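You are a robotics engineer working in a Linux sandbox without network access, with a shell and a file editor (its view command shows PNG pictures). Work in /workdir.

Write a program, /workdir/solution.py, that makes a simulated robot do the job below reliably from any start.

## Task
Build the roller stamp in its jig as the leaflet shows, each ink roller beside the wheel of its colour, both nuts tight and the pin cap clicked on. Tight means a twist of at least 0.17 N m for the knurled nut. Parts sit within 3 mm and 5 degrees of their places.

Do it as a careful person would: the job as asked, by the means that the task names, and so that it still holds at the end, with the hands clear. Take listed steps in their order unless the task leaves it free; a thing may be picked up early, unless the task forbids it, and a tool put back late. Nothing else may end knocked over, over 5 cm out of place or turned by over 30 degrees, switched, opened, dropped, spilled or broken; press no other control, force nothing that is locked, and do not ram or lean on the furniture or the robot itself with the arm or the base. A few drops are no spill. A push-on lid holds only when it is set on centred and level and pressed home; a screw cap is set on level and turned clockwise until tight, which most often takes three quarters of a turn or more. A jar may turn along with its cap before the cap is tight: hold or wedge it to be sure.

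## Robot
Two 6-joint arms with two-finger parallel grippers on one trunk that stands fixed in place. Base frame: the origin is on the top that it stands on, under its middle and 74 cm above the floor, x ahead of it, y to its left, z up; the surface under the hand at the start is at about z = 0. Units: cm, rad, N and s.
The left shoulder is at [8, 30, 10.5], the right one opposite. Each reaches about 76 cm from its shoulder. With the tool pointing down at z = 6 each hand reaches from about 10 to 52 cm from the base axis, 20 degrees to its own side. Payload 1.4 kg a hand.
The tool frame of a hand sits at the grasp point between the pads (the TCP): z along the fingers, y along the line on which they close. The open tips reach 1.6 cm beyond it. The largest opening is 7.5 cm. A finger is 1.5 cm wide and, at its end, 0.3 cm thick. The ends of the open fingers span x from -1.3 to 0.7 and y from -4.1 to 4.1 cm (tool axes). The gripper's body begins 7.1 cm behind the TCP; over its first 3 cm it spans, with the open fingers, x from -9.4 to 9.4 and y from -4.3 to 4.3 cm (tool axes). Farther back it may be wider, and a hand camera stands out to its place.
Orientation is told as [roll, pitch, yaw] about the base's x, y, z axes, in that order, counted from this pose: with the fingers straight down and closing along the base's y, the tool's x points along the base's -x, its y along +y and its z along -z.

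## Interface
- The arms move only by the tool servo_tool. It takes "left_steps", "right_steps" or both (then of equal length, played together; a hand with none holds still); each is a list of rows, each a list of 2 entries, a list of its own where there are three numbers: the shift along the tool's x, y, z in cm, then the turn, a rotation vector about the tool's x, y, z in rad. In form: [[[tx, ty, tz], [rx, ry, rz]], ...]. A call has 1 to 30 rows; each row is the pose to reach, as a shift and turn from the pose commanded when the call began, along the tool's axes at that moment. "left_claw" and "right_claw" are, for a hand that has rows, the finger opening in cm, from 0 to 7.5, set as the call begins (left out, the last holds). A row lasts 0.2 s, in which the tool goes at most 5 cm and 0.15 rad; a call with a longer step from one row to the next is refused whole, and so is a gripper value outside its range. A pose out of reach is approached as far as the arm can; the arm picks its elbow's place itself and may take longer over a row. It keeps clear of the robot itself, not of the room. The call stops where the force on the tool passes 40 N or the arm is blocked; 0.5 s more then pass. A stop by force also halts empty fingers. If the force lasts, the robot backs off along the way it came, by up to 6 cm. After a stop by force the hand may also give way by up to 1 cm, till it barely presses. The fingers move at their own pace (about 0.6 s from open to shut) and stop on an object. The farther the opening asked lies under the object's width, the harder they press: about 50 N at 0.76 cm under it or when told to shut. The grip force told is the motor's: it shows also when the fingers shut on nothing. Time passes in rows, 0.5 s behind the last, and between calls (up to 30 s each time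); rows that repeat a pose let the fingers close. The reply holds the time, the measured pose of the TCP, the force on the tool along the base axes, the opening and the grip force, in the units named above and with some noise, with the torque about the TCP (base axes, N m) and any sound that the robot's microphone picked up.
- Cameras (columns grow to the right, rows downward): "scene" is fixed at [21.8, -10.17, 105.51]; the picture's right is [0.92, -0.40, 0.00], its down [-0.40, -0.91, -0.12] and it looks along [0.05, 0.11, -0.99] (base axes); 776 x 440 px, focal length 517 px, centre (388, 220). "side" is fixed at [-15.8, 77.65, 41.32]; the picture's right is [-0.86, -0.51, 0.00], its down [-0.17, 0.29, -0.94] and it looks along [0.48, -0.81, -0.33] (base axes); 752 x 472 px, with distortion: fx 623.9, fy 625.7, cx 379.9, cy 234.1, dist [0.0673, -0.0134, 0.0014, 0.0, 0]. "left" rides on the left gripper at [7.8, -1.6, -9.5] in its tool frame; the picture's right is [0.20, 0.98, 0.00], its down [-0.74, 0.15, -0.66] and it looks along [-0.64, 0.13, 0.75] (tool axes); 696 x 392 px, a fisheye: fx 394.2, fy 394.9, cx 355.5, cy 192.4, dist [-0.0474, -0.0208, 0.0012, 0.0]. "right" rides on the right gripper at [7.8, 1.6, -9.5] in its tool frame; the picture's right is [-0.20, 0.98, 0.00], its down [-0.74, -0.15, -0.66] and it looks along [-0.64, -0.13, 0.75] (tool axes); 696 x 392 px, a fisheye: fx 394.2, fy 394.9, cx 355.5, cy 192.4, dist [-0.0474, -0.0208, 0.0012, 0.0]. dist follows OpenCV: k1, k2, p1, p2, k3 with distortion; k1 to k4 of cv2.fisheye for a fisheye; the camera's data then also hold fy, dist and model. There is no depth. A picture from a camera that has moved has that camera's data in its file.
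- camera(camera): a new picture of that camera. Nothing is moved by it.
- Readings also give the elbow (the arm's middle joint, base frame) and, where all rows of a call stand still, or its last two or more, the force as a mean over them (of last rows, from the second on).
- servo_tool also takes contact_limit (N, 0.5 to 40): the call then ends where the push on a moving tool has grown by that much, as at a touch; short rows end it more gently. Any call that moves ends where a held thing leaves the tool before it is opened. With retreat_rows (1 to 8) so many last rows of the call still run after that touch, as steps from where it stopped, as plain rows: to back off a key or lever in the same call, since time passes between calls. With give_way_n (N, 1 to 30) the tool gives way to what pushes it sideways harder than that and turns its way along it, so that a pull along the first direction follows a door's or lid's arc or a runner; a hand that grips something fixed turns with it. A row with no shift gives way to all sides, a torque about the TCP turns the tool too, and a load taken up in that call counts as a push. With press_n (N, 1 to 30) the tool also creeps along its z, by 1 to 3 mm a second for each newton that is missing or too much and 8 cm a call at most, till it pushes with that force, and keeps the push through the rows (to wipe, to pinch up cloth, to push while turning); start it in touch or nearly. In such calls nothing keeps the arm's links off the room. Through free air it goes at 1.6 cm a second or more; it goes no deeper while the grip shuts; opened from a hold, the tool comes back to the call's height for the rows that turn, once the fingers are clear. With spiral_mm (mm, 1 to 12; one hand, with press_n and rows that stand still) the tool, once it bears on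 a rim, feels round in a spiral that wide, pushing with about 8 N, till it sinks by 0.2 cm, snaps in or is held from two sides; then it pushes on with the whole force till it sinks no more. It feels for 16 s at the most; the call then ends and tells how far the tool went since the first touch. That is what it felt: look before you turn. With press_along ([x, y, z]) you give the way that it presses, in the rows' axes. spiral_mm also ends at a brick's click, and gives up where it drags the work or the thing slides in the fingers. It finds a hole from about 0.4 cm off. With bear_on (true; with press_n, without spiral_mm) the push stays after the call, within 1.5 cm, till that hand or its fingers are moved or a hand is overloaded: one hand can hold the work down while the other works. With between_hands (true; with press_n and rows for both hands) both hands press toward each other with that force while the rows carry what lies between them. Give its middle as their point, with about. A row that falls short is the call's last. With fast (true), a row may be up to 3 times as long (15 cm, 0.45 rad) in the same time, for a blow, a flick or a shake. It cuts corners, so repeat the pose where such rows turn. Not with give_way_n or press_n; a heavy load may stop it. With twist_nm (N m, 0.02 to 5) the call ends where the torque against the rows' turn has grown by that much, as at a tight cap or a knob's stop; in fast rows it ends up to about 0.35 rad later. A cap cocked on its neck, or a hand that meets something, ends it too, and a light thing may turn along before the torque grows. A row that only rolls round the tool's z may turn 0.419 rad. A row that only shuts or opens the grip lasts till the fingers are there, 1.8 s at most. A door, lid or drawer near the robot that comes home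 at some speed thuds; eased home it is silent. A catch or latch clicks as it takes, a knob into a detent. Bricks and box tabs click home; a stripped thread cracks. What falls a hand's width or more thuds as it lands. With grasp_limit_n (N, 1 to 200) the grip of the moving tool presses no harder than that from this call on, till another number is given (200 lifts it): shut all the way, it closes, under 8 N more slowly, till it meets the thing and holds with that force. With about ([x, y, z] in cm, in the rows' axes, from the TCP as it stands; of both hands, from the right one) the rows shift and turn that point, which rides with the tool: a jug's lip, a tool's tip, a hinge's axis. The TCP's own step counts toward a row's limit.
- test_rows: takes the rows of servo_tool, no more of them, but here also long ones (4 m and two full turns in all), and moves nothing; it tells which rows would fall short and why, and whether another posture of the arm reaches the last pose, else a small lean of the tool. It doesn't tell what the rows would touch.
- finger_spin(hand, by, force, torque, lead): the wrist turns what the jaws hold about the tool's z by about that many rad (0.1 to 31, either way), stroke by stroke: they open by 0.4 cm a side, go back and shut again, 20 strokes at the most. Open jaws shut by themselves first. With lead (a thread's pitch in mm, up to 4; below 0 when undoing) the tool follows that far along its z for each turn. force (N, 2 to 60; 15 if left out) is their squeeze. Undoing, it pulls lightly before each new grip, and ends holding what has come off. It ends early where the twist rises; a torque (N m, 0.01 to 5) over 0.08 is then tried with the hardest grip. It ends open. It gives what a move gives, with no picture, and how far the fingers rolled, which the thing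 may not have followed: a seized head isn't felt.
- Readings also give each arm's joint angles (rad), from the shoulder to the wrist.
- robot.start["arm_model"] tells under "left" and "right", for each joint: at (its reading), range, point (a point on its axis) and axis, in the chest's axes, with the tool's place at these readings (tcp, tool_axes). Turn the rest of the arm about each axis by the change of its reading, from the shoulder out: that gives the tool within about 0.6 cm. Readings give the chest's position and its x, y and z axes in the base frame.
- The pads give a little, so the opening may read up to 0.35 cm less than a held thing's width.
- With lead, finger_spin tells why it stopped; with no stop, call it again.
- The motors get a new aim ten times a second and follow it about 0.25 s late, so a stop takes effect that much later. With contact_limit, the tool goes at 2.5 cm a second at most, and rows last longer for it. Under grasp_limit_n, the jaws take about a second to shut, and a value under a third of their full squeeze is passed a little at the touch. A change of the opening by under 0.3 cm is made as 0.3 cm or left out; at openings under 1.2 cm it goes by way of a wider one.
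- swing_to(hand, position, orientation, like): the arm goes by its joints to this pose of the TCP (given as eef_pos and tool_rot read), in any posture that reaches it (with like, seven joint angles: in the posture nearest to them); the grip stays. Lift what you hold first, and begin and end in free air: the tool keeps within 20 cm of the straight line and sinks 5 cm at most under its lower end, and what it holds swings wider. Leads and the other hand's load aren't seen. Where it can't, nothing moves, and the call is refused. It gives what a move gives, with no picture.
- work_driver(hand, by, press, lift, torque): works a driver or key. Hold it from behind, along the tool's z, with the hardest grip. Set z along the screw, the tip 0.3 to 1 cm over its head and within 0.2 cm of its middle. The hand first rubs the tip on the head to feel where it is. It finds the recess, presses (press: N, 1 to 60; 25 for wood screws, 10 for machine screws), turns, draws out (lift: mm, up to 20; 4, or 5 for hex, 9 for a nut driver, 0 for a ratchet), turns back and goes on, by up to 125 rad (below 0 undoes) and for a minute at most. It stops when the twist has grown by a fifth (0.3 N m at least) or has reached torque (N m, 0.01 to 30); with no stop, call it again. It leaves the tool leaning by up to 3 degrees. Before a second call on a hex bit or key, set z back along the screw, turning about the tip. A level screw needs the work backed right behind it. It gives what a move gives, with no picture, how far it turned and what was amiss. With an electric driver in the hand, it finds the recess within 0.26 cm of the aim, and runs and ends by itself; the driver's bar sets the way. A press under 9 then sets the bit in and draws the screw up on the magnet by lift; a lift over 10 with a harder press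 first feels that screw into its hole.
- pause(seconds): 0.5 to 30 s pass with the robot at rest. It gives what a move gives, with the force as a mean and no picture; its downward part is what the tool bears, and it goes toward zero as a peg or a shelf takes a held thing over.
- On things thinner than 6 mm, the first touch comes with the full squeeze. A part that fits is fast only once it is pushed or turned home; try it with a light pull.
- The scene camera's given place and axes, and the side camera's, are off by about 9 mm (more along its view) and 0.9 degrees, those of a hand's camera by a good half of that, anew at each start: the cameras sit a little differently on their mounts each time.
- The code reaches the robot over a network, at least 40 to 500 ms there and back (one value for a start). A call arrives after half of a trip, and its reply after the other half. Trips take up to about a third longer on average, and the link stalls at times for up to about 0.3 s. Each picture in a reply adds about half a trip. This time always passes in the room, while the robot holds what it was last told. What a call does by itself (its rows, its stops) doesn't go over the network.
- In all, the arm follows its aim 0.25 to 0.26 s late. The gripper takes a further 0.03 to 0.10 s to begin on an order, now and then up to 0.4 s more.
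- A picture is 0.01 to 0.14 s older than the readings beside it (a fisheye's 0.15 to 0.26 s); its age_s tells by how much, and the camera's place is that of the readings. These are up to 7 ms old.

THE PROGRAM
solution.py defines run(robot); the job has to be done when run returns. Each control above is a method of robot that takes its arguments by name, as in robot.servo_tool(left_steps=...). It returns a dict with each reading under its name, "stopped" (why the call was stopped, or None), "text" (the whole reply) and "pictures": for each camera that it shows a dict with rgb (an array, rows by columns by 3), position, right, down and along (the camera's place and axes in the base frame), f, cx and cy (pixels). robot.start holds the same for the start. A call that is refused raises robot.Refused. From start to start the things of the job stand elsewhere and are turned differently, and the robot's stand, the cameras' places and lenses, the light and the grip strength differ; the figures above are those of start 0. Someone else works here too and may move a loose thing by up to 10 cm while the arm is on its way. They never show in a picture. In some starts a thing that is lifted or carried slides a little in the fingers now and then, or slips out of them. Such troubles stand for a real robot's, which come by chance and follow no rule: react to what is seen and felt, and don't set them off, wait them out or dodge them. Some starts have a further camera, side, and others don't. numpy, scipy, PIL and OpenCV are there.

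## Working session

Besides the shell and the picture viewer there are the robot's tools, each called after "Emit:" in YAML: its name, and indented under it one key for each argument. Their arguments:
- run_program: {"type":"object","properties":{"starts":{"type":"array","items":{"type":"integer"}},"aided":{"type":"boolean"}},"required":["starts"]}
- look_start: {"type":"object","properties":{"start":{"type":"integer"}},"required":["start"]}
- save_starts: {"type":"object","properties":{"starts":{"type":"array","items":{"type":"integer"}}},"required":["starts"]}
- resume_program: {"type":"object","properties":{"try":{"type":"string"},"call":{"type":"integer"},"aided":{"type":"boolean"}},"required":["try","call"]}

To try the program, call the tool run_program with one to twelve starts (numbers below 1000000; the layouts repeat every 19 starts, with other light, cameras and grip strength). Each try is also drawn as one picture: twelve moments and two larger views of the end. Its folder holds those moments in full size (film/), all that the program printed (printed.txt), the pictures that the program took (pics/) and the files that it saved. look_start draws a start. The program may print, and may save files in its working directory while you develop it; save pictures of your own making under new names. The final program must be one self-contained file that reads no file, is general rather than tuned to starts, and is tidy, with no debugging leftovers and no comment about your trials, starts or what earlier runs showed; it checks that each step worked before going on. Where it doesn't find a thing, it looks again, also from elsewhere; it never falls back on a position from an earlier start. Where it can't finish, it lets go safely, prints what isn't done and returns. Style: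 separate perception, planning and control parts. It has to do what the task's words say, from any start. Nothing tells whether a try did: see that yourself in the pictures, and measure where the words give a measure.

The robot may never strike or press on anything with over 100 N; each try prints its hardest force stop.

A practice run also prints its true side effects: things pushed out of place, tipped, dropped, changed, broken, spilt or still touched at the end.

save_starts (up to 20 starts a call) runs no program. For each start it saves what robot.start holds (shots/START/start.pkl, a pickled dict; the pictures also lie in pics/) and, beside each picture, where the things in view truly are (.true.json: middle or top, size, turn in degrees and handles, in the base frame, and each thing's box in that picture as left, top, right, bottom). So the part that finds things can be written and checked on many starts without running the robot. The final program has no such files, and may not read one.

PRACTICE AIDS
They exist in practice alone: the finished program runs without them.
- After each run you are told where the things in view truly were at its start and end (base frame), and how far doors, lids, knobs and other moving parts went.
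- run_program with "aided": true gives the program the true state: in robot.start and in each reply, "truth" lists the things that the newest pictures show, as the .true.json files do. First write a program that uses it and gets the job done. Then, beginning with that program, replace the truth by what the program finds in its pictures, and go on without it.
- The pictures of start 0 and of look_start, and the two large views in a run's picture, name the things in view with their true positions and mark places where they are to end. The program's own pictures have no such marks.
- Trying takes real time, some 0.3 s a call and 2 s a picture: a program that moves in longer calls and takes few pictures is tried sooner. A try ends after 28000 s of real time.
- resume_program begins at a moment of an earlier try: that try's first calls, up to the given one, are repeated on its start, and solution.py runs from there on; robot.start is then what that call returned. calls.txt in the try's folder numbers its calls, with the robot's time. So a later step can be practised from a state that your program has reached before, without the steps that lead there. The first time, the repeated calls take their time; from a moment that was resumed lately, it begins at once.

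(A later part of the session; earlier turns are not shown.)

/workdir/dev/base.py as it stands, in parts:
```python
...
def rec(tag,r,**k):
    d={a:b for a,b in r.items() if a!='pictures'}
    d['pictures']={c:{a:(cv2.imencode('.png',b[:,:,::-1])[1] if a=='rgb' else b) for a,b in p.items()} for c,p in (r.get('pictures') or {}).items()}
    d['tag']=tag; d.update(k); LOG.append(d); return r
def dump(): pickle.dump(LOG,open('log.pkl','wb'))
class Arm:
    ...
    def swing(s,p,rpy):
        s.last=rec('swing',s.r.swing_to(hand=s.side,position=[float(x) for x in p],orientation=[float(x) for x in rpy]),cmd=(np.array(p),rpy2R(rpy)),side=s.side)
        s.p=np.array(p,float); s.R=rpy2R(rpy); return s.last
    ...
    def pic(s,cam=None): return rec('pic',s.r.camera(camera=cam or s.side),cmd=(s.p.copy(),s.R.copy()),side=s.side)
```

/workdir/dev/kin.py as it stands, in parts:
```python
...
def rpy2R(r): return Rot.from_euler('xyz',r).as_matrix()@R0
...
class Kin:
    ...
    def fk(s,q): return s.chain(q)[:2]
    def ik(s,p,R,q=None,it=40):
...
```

```bash
cd /workdir && ls runs/004_start15 runs/004_start15/pics | head -70; head -70 runs/004_start15/printed.txt | cut -c1-1500; cat > dev/util.py <<'E'
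import pickle, cv2, numpy as np, glob, json
def loadlog(d):
    L=pickle.load(open(d+'/log.pkl','rb'))
    for r in L:
        for c,p in r['pictures'].items():
            p['rgb']=cv2.imdecode(p['rgb'],1)[:,:,::-1].copy()
    return L
def sheet(ims,name,cols=2,scale=1.0,rot=False,interp=cv2.INTER_CUBIC):
    ims=[np.ascontiguousarray(i[::-1,::-1]) if rot else i for i in ims]
    ims=[cv2.resize(i,None,fx=scale,fy=scale,interpolation=interp) for i in ims]
    h=max(i.shape[0] for i in ims); w=max(i.shape[1] for i in ims)
    rows=(len(ims)+cols-1)//cols
    out=np.zeros((rows*h,cols*w,3),np.uint8)
    for k,i in enumerate(ims):
        if i.ndim==2: i=np.dstack([i]*3)
        out[k//cols*h:k//cols*h+i.shape[0],k%cols*w:k%cols*w+i.shape[1]]=i
    cv2.imwrite(name,out[:,:,::-1])
E
python3 - <<'E'
import sys; sys.path.insert(0,'dev')
from util import *
L=loadlog('runs/004_start15'); P=[r['pictures']['left']['rgb'] for r in L if r['tag']=='pic']
sheet(P[1:5],'/tmp/a.png',2,1.4,True); sheet(P[7:15],'/tmp/b.png',2,1.0,True)
E
```

```text
runs/004_start15:
calls.txt
film
film.png
log.pkl
pics
printed.txt
solution.py

runs/004_start15/pics:
000_left.json
000_left.png
000_right.json
000_right.png
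000_scene.json
000_scene.png
000_side.json
000_side.png
002_left.json
002_left.png
005_left.json
005_left.png
008_left.json
008_left.png
010_left.json
010_left.png
012_left.json
012_left.png
015_left.json
015_left.png
017_left.json
017_left.png
019_left.json
019_left.png
022_left.json
022_left.png
024_left.json
024_left.png
026_left.json
026_left.png
029_left.json
029_left.png
031_left.json
031_left.png
034_left.json
034_left.png
036_left.json
036_left.png
clock: 1.3
left_eef_pos: [35.29, 25.0, 20.59]
left_tool_rot: [-0.007, -0.483, -0.024]
left_force: [0.7, 1.7, 2.1]
left_torque: [0.01, 0.13, -0.08]
left_width: 7.5
left_grip_force: 0.1
left_joint angles: [0.185, -0.138, 0.0, 1.656, 1.145, 1.637, 0.141]
left_elbow: [4.4, 30.31, 36.6]
right_eef_pos: [39.92, -29.27, 12.26]
right_tool_rot: [0.017, 0.009, -0.009]
right_force: [1.1, 1.1, 0.7]
right_torque: [0.01, 0.0, 0.01]
right_width: 7.5
right_grip_force: 0.1
right_joint angles: [0.01, 0.445, 0.0, 1.29, 1.415, 1.553, 0.019]
right_elbow: [19.39, -29.92, 34.29]
chest position: [-0.0, -0.01, 10.51]
chest axes: [[1.0, 0.0, 0.0], [0.0, 1.0, 0.0], [0.0, 0.0, 1.0]] 1.1578943729400635
taken ['stopped', 'text', 'taken', 'truth', 'pictures'] 2.796548366546631
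{'stopped': None, 'text': 'left hand would fall short: row 1, 2 (row 1: joint 4 at its end (1 is at the shoulder); short by 19.1 cm and 0.0 rad; no clear posture reaches the last pose from here)', 'left hand would fall short': 'row 1, 2 (row 1: joint 4 at its end (1 is at the shoulder); short by 19.1 cm and 0.0 rad; no clear posture reaches the last pose from here)', 'truth': [{'name': 'red picture wheel', 'centre': [23.0, 14.5, 0.6], 'size': [4.9, 4.9, 1.2], 'yaw': -114.0, 'tilt': 0, 'foot_top_z': [0.0, 1.2]}, {'name': 'red ink roller', 'centre': [27.7, -23.9, 1.0], 'size': [2.4, 2.4, 1.9], 'yaw': -59.0, 'tilt': 0, 'foot_top_z': [0.0, 1.9]}, {'name': 'yellow picture wheel', 'centre': [38.0, 21.1, 0.6], 'size': [4.9, 4.9, 1.2], 'yaw': -112.0, 'tilt': 0, 'foot_top_z': [0.0, 1.2]}, {'name': 'spacer ring', 'centre': [20.2, -12.3, 0.4], 'size': [2.2, 1.9, 0.7], 'yaw': -88.0, 'tilt': 0, 'foot_top_z': [0.0, 0.7]}, {'name': 'yellow ink roller', 'centre': [38.0, -22.2, 1.0], 'size': [2.4, 2.4, 1.9], 'yaw': -4.0, 'tilt': 0, 'foot_top_z': [0.0, 1.9]}, {'name': 'green picture wheel', 'centre': [27.4, 27.6, 0.6], 'size': [4.9, 4.9, 1.2], 'yaw': -3.0, 'tilt': 0, 'foot_top_z': [0.0, 1.2]}, {'name': 'spacer ring', 'centre': [16.7, -7.7, 0.4], 'size': [2.2, 1.9, 0.7], 'yaw': -169.0, 'tilt': 0, 'foot_top_z': [0.0, 0.7]}, {'name': 'green ink roller', 'centre': [38.0, -13.9, 1.0], 'size': [2.4, 2.4, 1.9], 'yaw': 85.0, 'tilt': 0, 'foot_top_z': [0.0, 1.9]}, {'name': 'blue picture wheel', 'centre'
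[46, 18, 24] [0, -0.7, -0.2] [0.31 0.15 1.31 0.98 1.64 0.09] 1.4846365411263324e-05 0.552925085040781
    [45.13, 18.51, 23.6] [-0.007, -0.674, -0.175] [-5.1, 3.3, -5.4] 4.4 None 4.840208292007446
[46, 10, 24] [0, -0.7, -0.3] [0.5  0.28 1.15 1.02 1.7  0.15] 5.7953656391062874e-05 0.5135894289064105
    [45.78, 10.22, 24.29] [-0.009, -0.714, -0.308] [-6.6, 3.5, -6.2] 6.6 None 7.180964469909668
[46, 0, 24] [0, -0.7, -0.4] [0.68 0.58 0.7  1.18 1.75 0.22] 0.0001383087665088808 0.3563670388048845
    [45.96, 0.01, 24.49] [-0.007, -0.717, -0.412] [-6.9, 6.3, -7.4] 9.0 None 10.2600417137146
[45, 0, 18] [0, -0.6, -0.4] [0.69 0.53 0.99 1.04 1.73 0.24] 0.0006163580948950198 0.4981740337804541
    [45.21, 0.34, 17.13] [0.028, -0.574, -0.423] [6.1, -4.8, 4.5] 11.2 None 12.662662267684937
[45, 10, 18] [0, -0.6, -0.3] [0.5  0.28 1.36 0.92 1.68 0.17] 8.497601914131595e-06 0.6180190752321886
    [45.09, 9.93, 17.19] [0.016, -0.569, -0.293] [5.8, -4.9, 4.2] 13.6 None 15.359987258911133
[45, 18, 18] [0, -0.6, -0.2] [0.31 0.15 1.51 0.88 1.64 0.09] 0.00047310133512468155 0.6537479929340441
    [45.15, 17.94, 17.27] [0.01, -0.564, -0.189] [6.8, -2.9, 3.9] 15.9 None 18.059425592422485
[34, 18, 18] [0, -0.3, -0.4] [0.41 0.03 1.56 1.25 1.57 0.  ] 5.0191519600870195e-06 0.29054604354884517
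    [35.16, 18.01, 17.85] [0.009, -0.309, -0.374] [6.0, -0.9, 2.1] 18.3 None 20.674419164657593
[34, 13, 16] [0, -0.2, -0.5] [0.54 0.21 1.44 1.29 1.58 0.04] 1.8855185606906934e-05 0.24239633647693792
    [34.15, 13.32, 15.88] [0.007, -0.209, -0.504] [-4.8, 3.7, -4.1] 20.3 None 23.216972827911377
[34, 7, 16] [0, -0.2, -0.6] [0.69 0.35 1.26 1.34 1.59 0.08] 0.00016148868456866694 0.19951364564632112
    [34.02, 7.08, 16.13] [-0.004, -0.216, -0.613] [-4.7, 4.5, -4.4] 22.3 None 25.774781227111816
[34, 1, 16] [0, -0.2, -0.7] [0.8  0.55 0.97 1.43 1.59 0.1 ] 3.8149221155912766e-05 0.10757562617248095
    [34.03, 1.15, 16.28] [-0.007, -0.222, -0.711] [-5.6, 6.6, -4.9] 24.4 None 28.0117928981781
[30, 7, 15] [0, 0, -0.7] [0.76 0.42 1.21 1.51 1.57 0.06] 0.00055988483151026 0.02832549506987303
    [30.55, 6.39, 14.37] [0.009, -0.002, -0.693] [4.2, -4.8, 1.6] 26.6 None 30.586745262145996
[28, 7, 15] [0, 0, 0] [0.72 0.31 1.37 1.46 1.57 0.72] 0.00026942731300039213 0.07098126165669183
    [27.85, 6.96, 14.54] [0.028, 0.019, -0.024] [5.0, -5.4, 2.8] 29.4 None 33.71654200553894
[28, 7, 15] [0, 0, -1.57] [ 0.89  0.31  1.36  1.47  1.57 -0.68] 0.0009189401763585181 0.06931324842514419
    [28.26, 7.14, 14.86] [-0.007, 0.021, -1.546] [4.3, -4.1, 2.5] 33.8 None 37.52880620956421
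[28, 15, 15] [0, 0, -1.57] [ 0.72  0.08  1.64  1.42  1.57 -0.85] 0.0001269950847309076 0.11696807090321415
    [27.89, 14.97, 14.85] [-0.012, 0.024, -1.56] [2.9, -5.3, 3.4] 36.0 None 40.21714210510254
```

View /tmp/a.png

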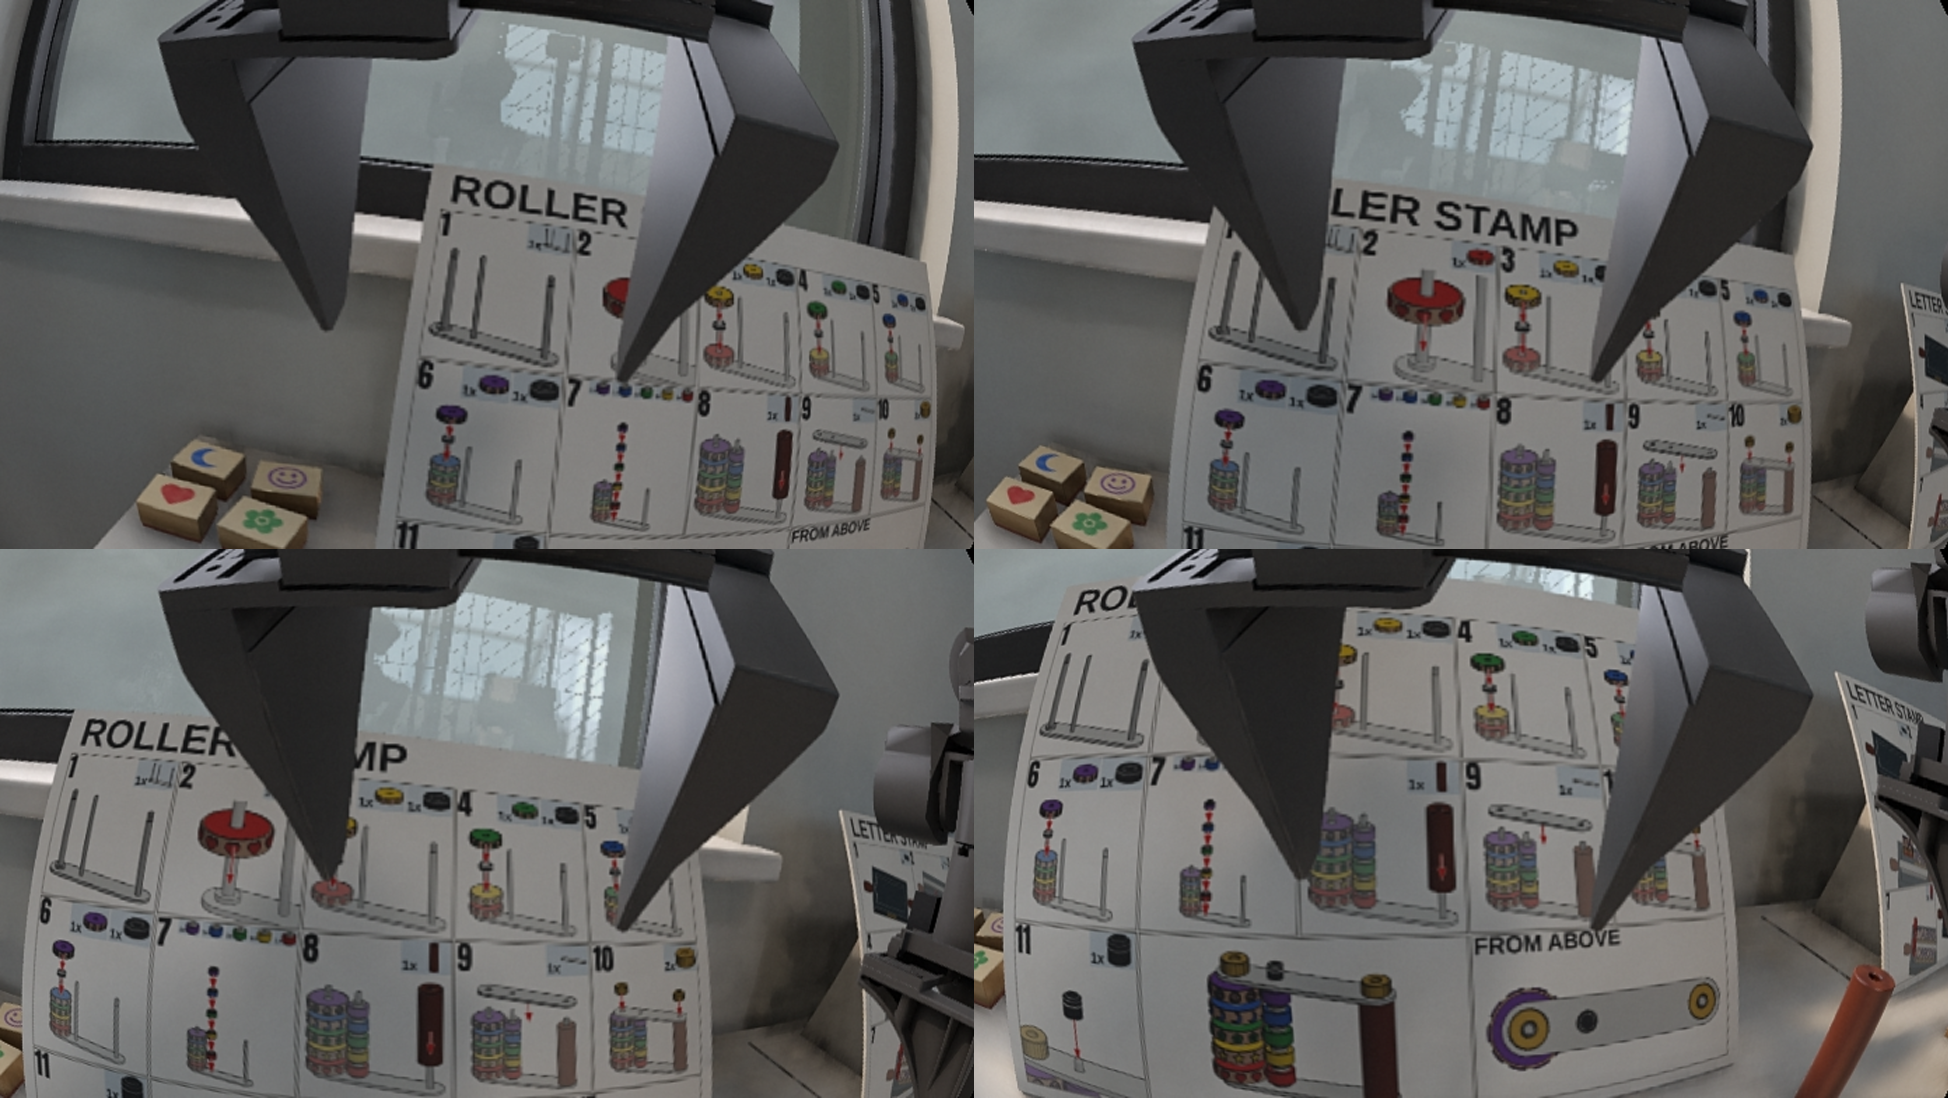

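View /tmp/b.png

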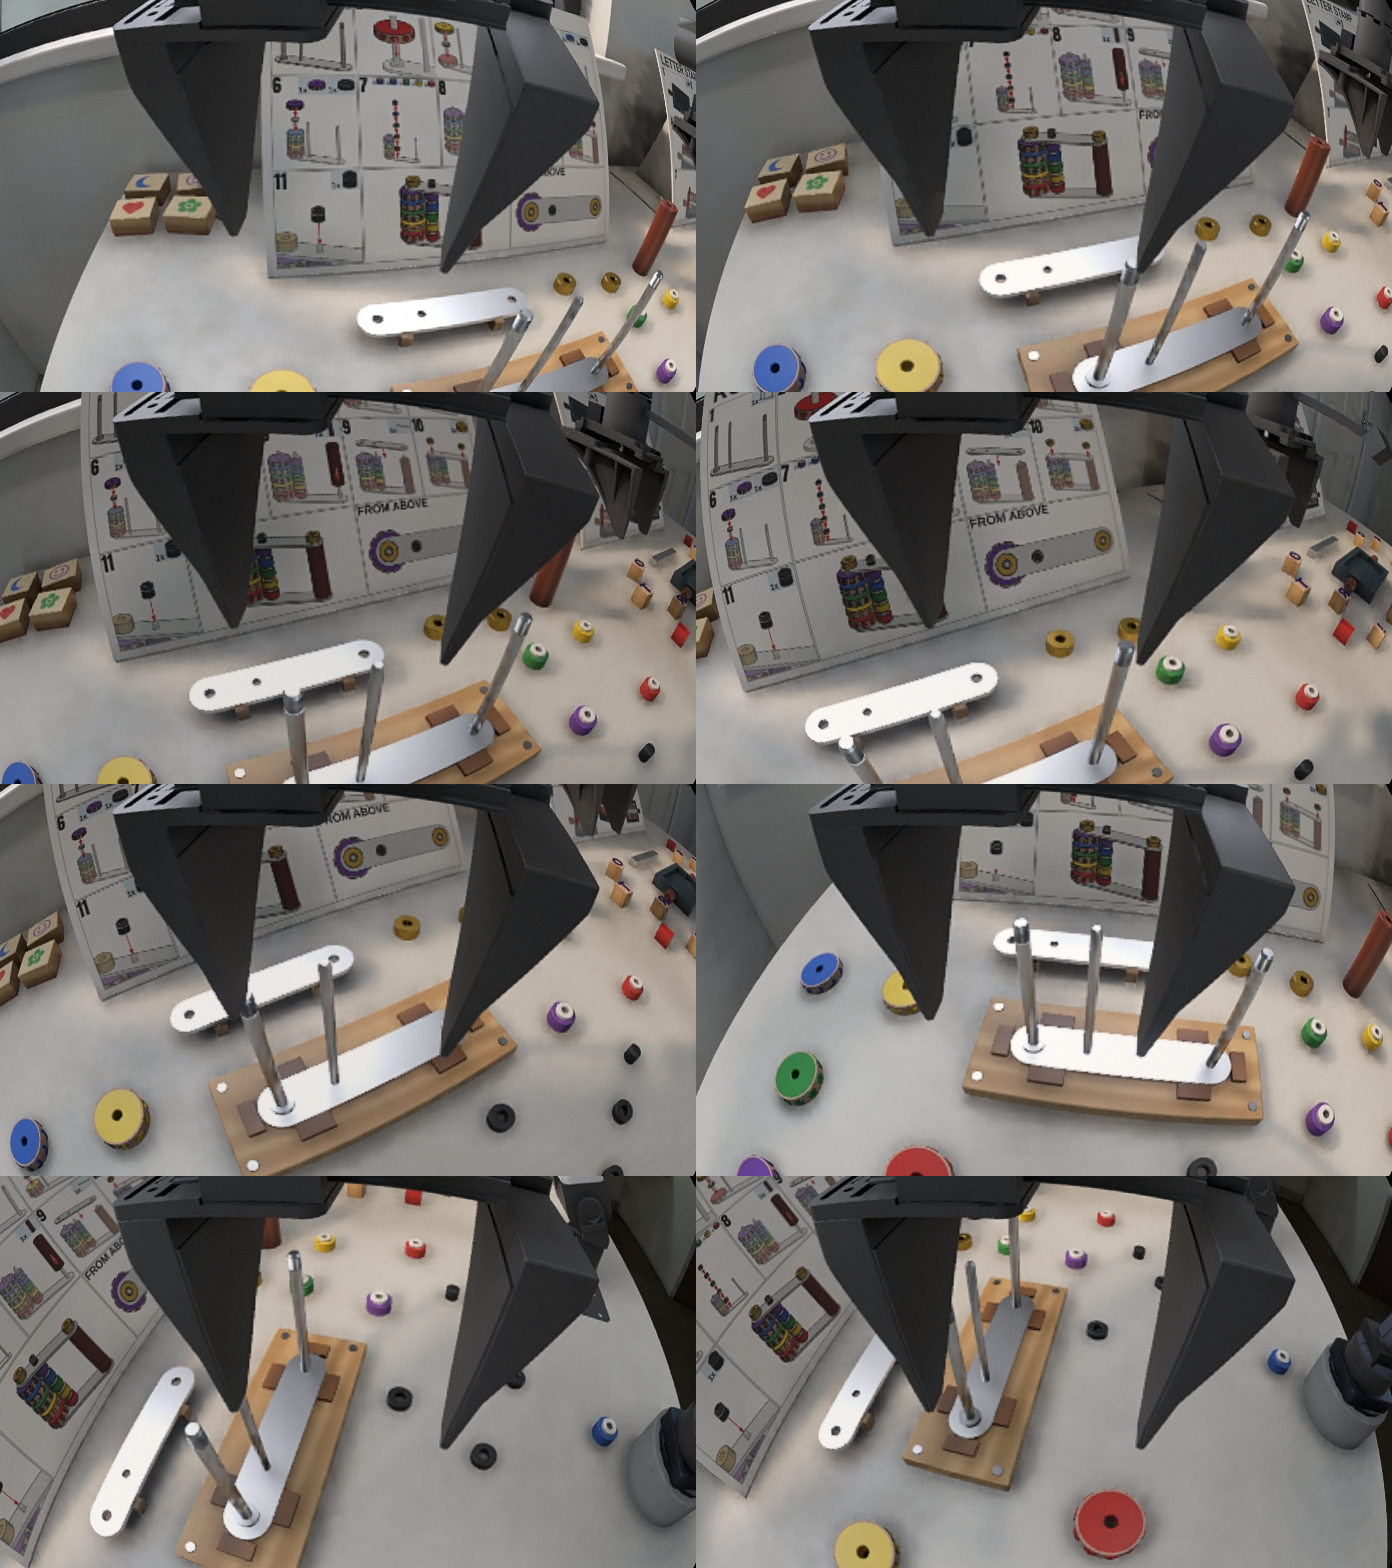

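```bash
cd /workdir && python3 - <<'E'
import sys; sys.path.insert(0,'dev')
from util import *
L=loadlog('runs/004_start15'); P=[r['pictures']['left']['rgb'][::-1,::-1] for r in L if r['tag']=='pic']
sheet([P[12][110:360,250:600],P[9][200:392,240:600]],'/tmp/a.png',1,3.6)
E
```

```text
(no output)
```

View /tmp/a.png

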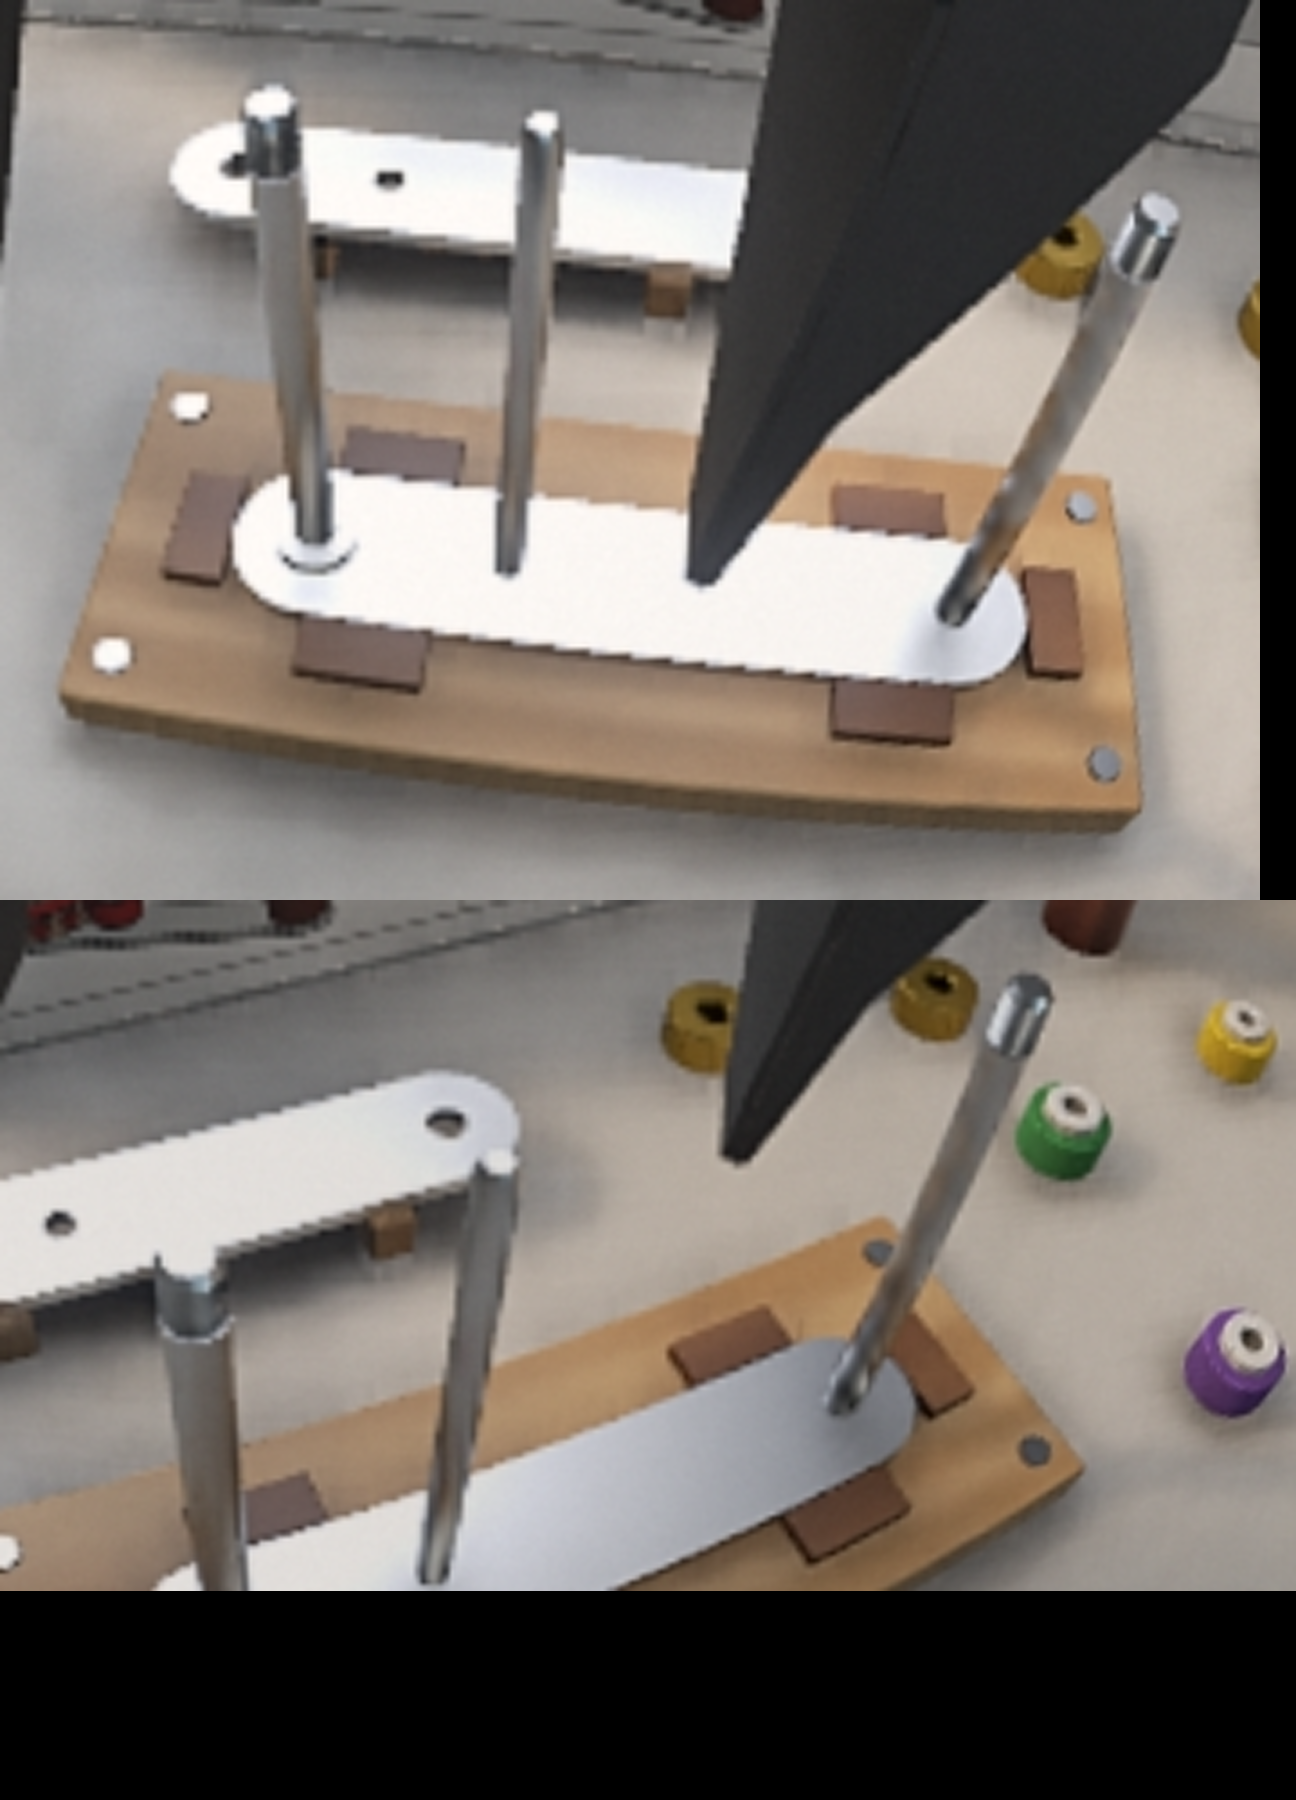

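```bash
cd /workdir && cat > dev/e2.py <<'E'
def goq(A,K,q,n=None,hold=1,claw=None):
    q0=K.ik(A.p,A.R,getattr(A,'q',None))[0]
    n=n or int(max(1,np.ceil(np.abs(q-q0).max()/0.06)))
    rows=[]
    for i in range(1,n+1):
        p,R=K.fk(q0+(q-q0)*i/n); rows.append([(A.R.T@(p-A.p)).tolist(),Rot.from_matrix(A.R.T@R).as_rotvec().tolist()])
    rows+=[rows[-1]]*hold
    if len(rows)>30:
        goq(A,K,(q+q0)/2,hold=0); return goq(A,K,q,hold=hold,claw=claw)
    a={A.side+'_steps':rows}
    if claw is not None: a[A.side+'_claw']=claw
    A.p,A.R,A.q=p,R,q
    A.last=rec('move',A.r.servo_tool(**a),cmd=(p,R),qc=q,side=A.side); return A.last
def run(robot):
    rng=np.random.default_rng(1)
    L=Arm(robot,'left'); K=Kin(robot.start,'left'); Rr=Arm(robot,'right'); KR=Kin(robot.start,'right')
    rec('start',robot.start)
    r=L.swing([30,22,18],[0,-0.3,-0.3])
    q=K.ik(L.p,L.R)[0]; L.q=q
    goq(L,K,q)
    for amp in (0.04,0.02,0.01):
        for k in range(14):
            goq(L,K,q+rng.uniform(-amp,amp,6),hold=1+2*(k%2))
    goq(L,K,q-0.04)
    for k in list(range(-8,9))+list(range(7,-9,-1)):
        goq(L,K,q+0.004*k)
    n=0
    while n<45:
        tgt=np.array([rng.uniform(30,42),rng.uniform(0,14),rng.uniform(0,6)])
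        yaw=rng.uniform(-2.2,0.9); pitch=rng.uniform(-0.5,0.3); roll=rng.uniform(-0.4,0.4)
        R=rpy2R([roll,pitch,yaw]); al=R@np.array([-0.64,0.13,0.75])
        z=rng.uniform(16,20); p=tgt-al*(z-tgt[2])/-al[2]
        q,e,m=K.ik(p,R)
        if e>0.01 or m<0.05 or p[0]<14 or p[0]>44 or p[1]<-10: continue
        q0=L.q
        if min(K.fk(q0+(q-q0)*t)[0][2] for t in np.linspace(0,1,10))<15.5: continue
        r=goq(L,K,q); L.pic(); n+=1
        if r['stopped']: print(r['text']); break
    dump()
E
cat dev/kin.py dev/base.py dev/e2.py > solution.py
```

```text
(no output)
```

Emit:
run_program:
  starts: [15,4]

```text
start 15: the program ran to its end; ended at 390 s after 183 calls; force stops 0; side effects: none; picture: runs/005_start15/film.png
truly, at the start (base frame, cm): red picture wheel middle [23.0, 14.5, 0.6], turned -114.0 degrees; red ink roller middle [27.7, -23.9, 1.0], turned -59.0 degrees; yellow picture wheel middle [38.0, 21.1, 0.6], turned -112.0 degrees; spacer ring middle [20.2, -12.3, 0.4], turned -88.0 degrees; yellow ink roller middle [38.0, -22.2, 1.0], turned -4.0 degrees; green picture wheel middle [27.4, 27.6, 0.6], turned -3.0 degrees; spacer ring middle [16.7, -7.7, 0.4], turned -169.0 degrees; green ink roller middle [38.0, -13.9, 1.0], turned 85.0 degrees; blue picture wheel middle [38.5, 31.8, 0.6], turned -8.0 degrees; spacer ring middle [19.3, 0.5, 0.4], turned 107.0 degrees; blue ink roller middle [7.8, -3.4, 1.0], turned 110.0 degrees; purple picture wheel middle [17.1, 27.5, 0.6], turned 99.0 degrees; spacer ring middle [26.4, -3.1, 0.4], turned -86.0 degrees; purple ink roller middle [30.0, -13.1, 1.0], turned -163.0 degrees; wooden grip middle [45.1, -22.3, 4.8], turned 8.0 degrees; side plate middle [44.0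, 7.0, 1.3], turned -90.0 degrees
truly, at the end (base frame, cm): red picture wheel middle [23.0, 14.5, 0.6], turned -114.0 degrees; red ink roller middle [27.7, -23.9, 1.0], turned -59.0 degrees; yellow picture wheel middle [38.0, 21.1, 0.6], turned -112.0 degrees; spacer ring middle [20.2, -12.3, 0.4], turned -88.0 degrees; yellow ink roller middle [38.0, -22.2, 1.0], turned -4.0 degrees; green picture wheel middle [27.4, 27.6, 0.6], turned -3.0 degrees; spacer ring middle [16.7, -7.7, 0.4], turned -169.0 degrees; green ink roller middle [38.0, -13.9, 1.0], turned 85.0 degrees; blue picture wheel middle [38.5, 31.8, 0.6], turned -8.0 degrees; spacer ring middle [19.3, 0.5, 0.4], turned 107.0 degrees; blue ink roller middle [7.8, -3.4, 1.0], turned 110.0 degrees; purple picture wheel middle [17.1, 27.5, 0.6], turned 99.0 degrees; spacer ring middle [26.4, -3.1, 0.4], turned -86.0 degrees; purple ink roller middle [30.0, -13.1, 1.0], turned -163.0 degrees; wooden grip middle [45.1, -22.3, 4.8], turned 8.0 degrees; side plate middle [44.0, 7.0, 1.3], turned -90.0 degrees

start 4: the program ran to its end; ended at 390 s after 183 calls; force stops 0; side effects: none; picture: runs/005_start4/film.png
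truly, at the start (base frame, cm): red picture wheel middle [34.0, 18.1, 0.6], turned -94.0 degrees; red ink roller middle [29.8, -23.2, 1.0], turned -55.0 degrees; yellow picture wheel middle [44.5, 22.4, 0.6], turned -105.0 degrees; spacer ring middle [24.3, 10.7, 0.4], turned -97.0 degrees; yellow ink roller middle [26.2, -12.2, 1.0], turned -107.0 degrees; green picture wheel middle [25.1, 24.4, 0.6], turned -139.0 degrees; spacer ring middle [15.6, -1.9, 0.4], turned 175.0 degrees; green ink roller middle [36.2, -15.6, 1.0], turned 106.0 degrees; blue picture wheel middle [36.3, 31.0, 0.6], turned 115.0 degrees; spacer ring middle [25.6, -28.2, 0.4], turned 69.0 degrees; blue ink roller middle [19.0, -11.4, 1.0], turned 176.0 degrees; purple picture wheel middle [16.4, 23.9, 0.6], turned -100.0 degrees; spacer ring middle [40.5, 16.7, 0.4], turned 87.0 degrees; purple ink roller middle [22.8, -5.0, 1.0], turned 102.0 degrees; wooden grip middle [19.8, -17.7, 4.8], turned 144.0 degrees; side plate middle [44.0, 7.0, 1.3], turned -90.0 degrees
truly, at the end (base frame, cm): red picture wheel middle [34.0, 18.1, 0.6], turned -94.0 degrees; red ink roller middle [29.8, -23.2, 1.0], turned -55.0 degrees; yellow picture wheel middle [44.5, 22.4, 0.6], turned -105.0 degrees; spacer ring middle [24.3, 10.7, 0.4], turned -97.0 degrees; yellow ink roller middle [26.2, -12.2, 1.0], turned -107.0 degrees; green picture wheel middle [25.1, 24.4, 0.6], turned -139.0 degrees; spacer ring middle [15.6, -1.9, 0.4], turned 175.0 degrees; green ink roller middle [36.2, -15.6, 1.0], turned 106.0 degrees; blue picture wheel middle [36.3, 31.0, 0.6], turned 115.0 degrees; spacer ring middle [25.6, -28.2, 0.4], turned 69.0 degrees; blue ink roller middle [19.0, -11.4, 1.0], turned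 176.0 degrees; purple picture wheel middle [16.4, 23.9, 0.6], turned -100.0 degrees; spacer ring middle [40.5, 16.7, 0.4], turned 87.0 degrees; purple ink roller middle [22.8, -5.0, 1.0], turned 102.0 degrees; wooden grip middle [19.8, -17.7, 4.8], turned 144.0 degrees; side plate middle [44.0, 7.0, 1.3], turned -90.0 degrees
```

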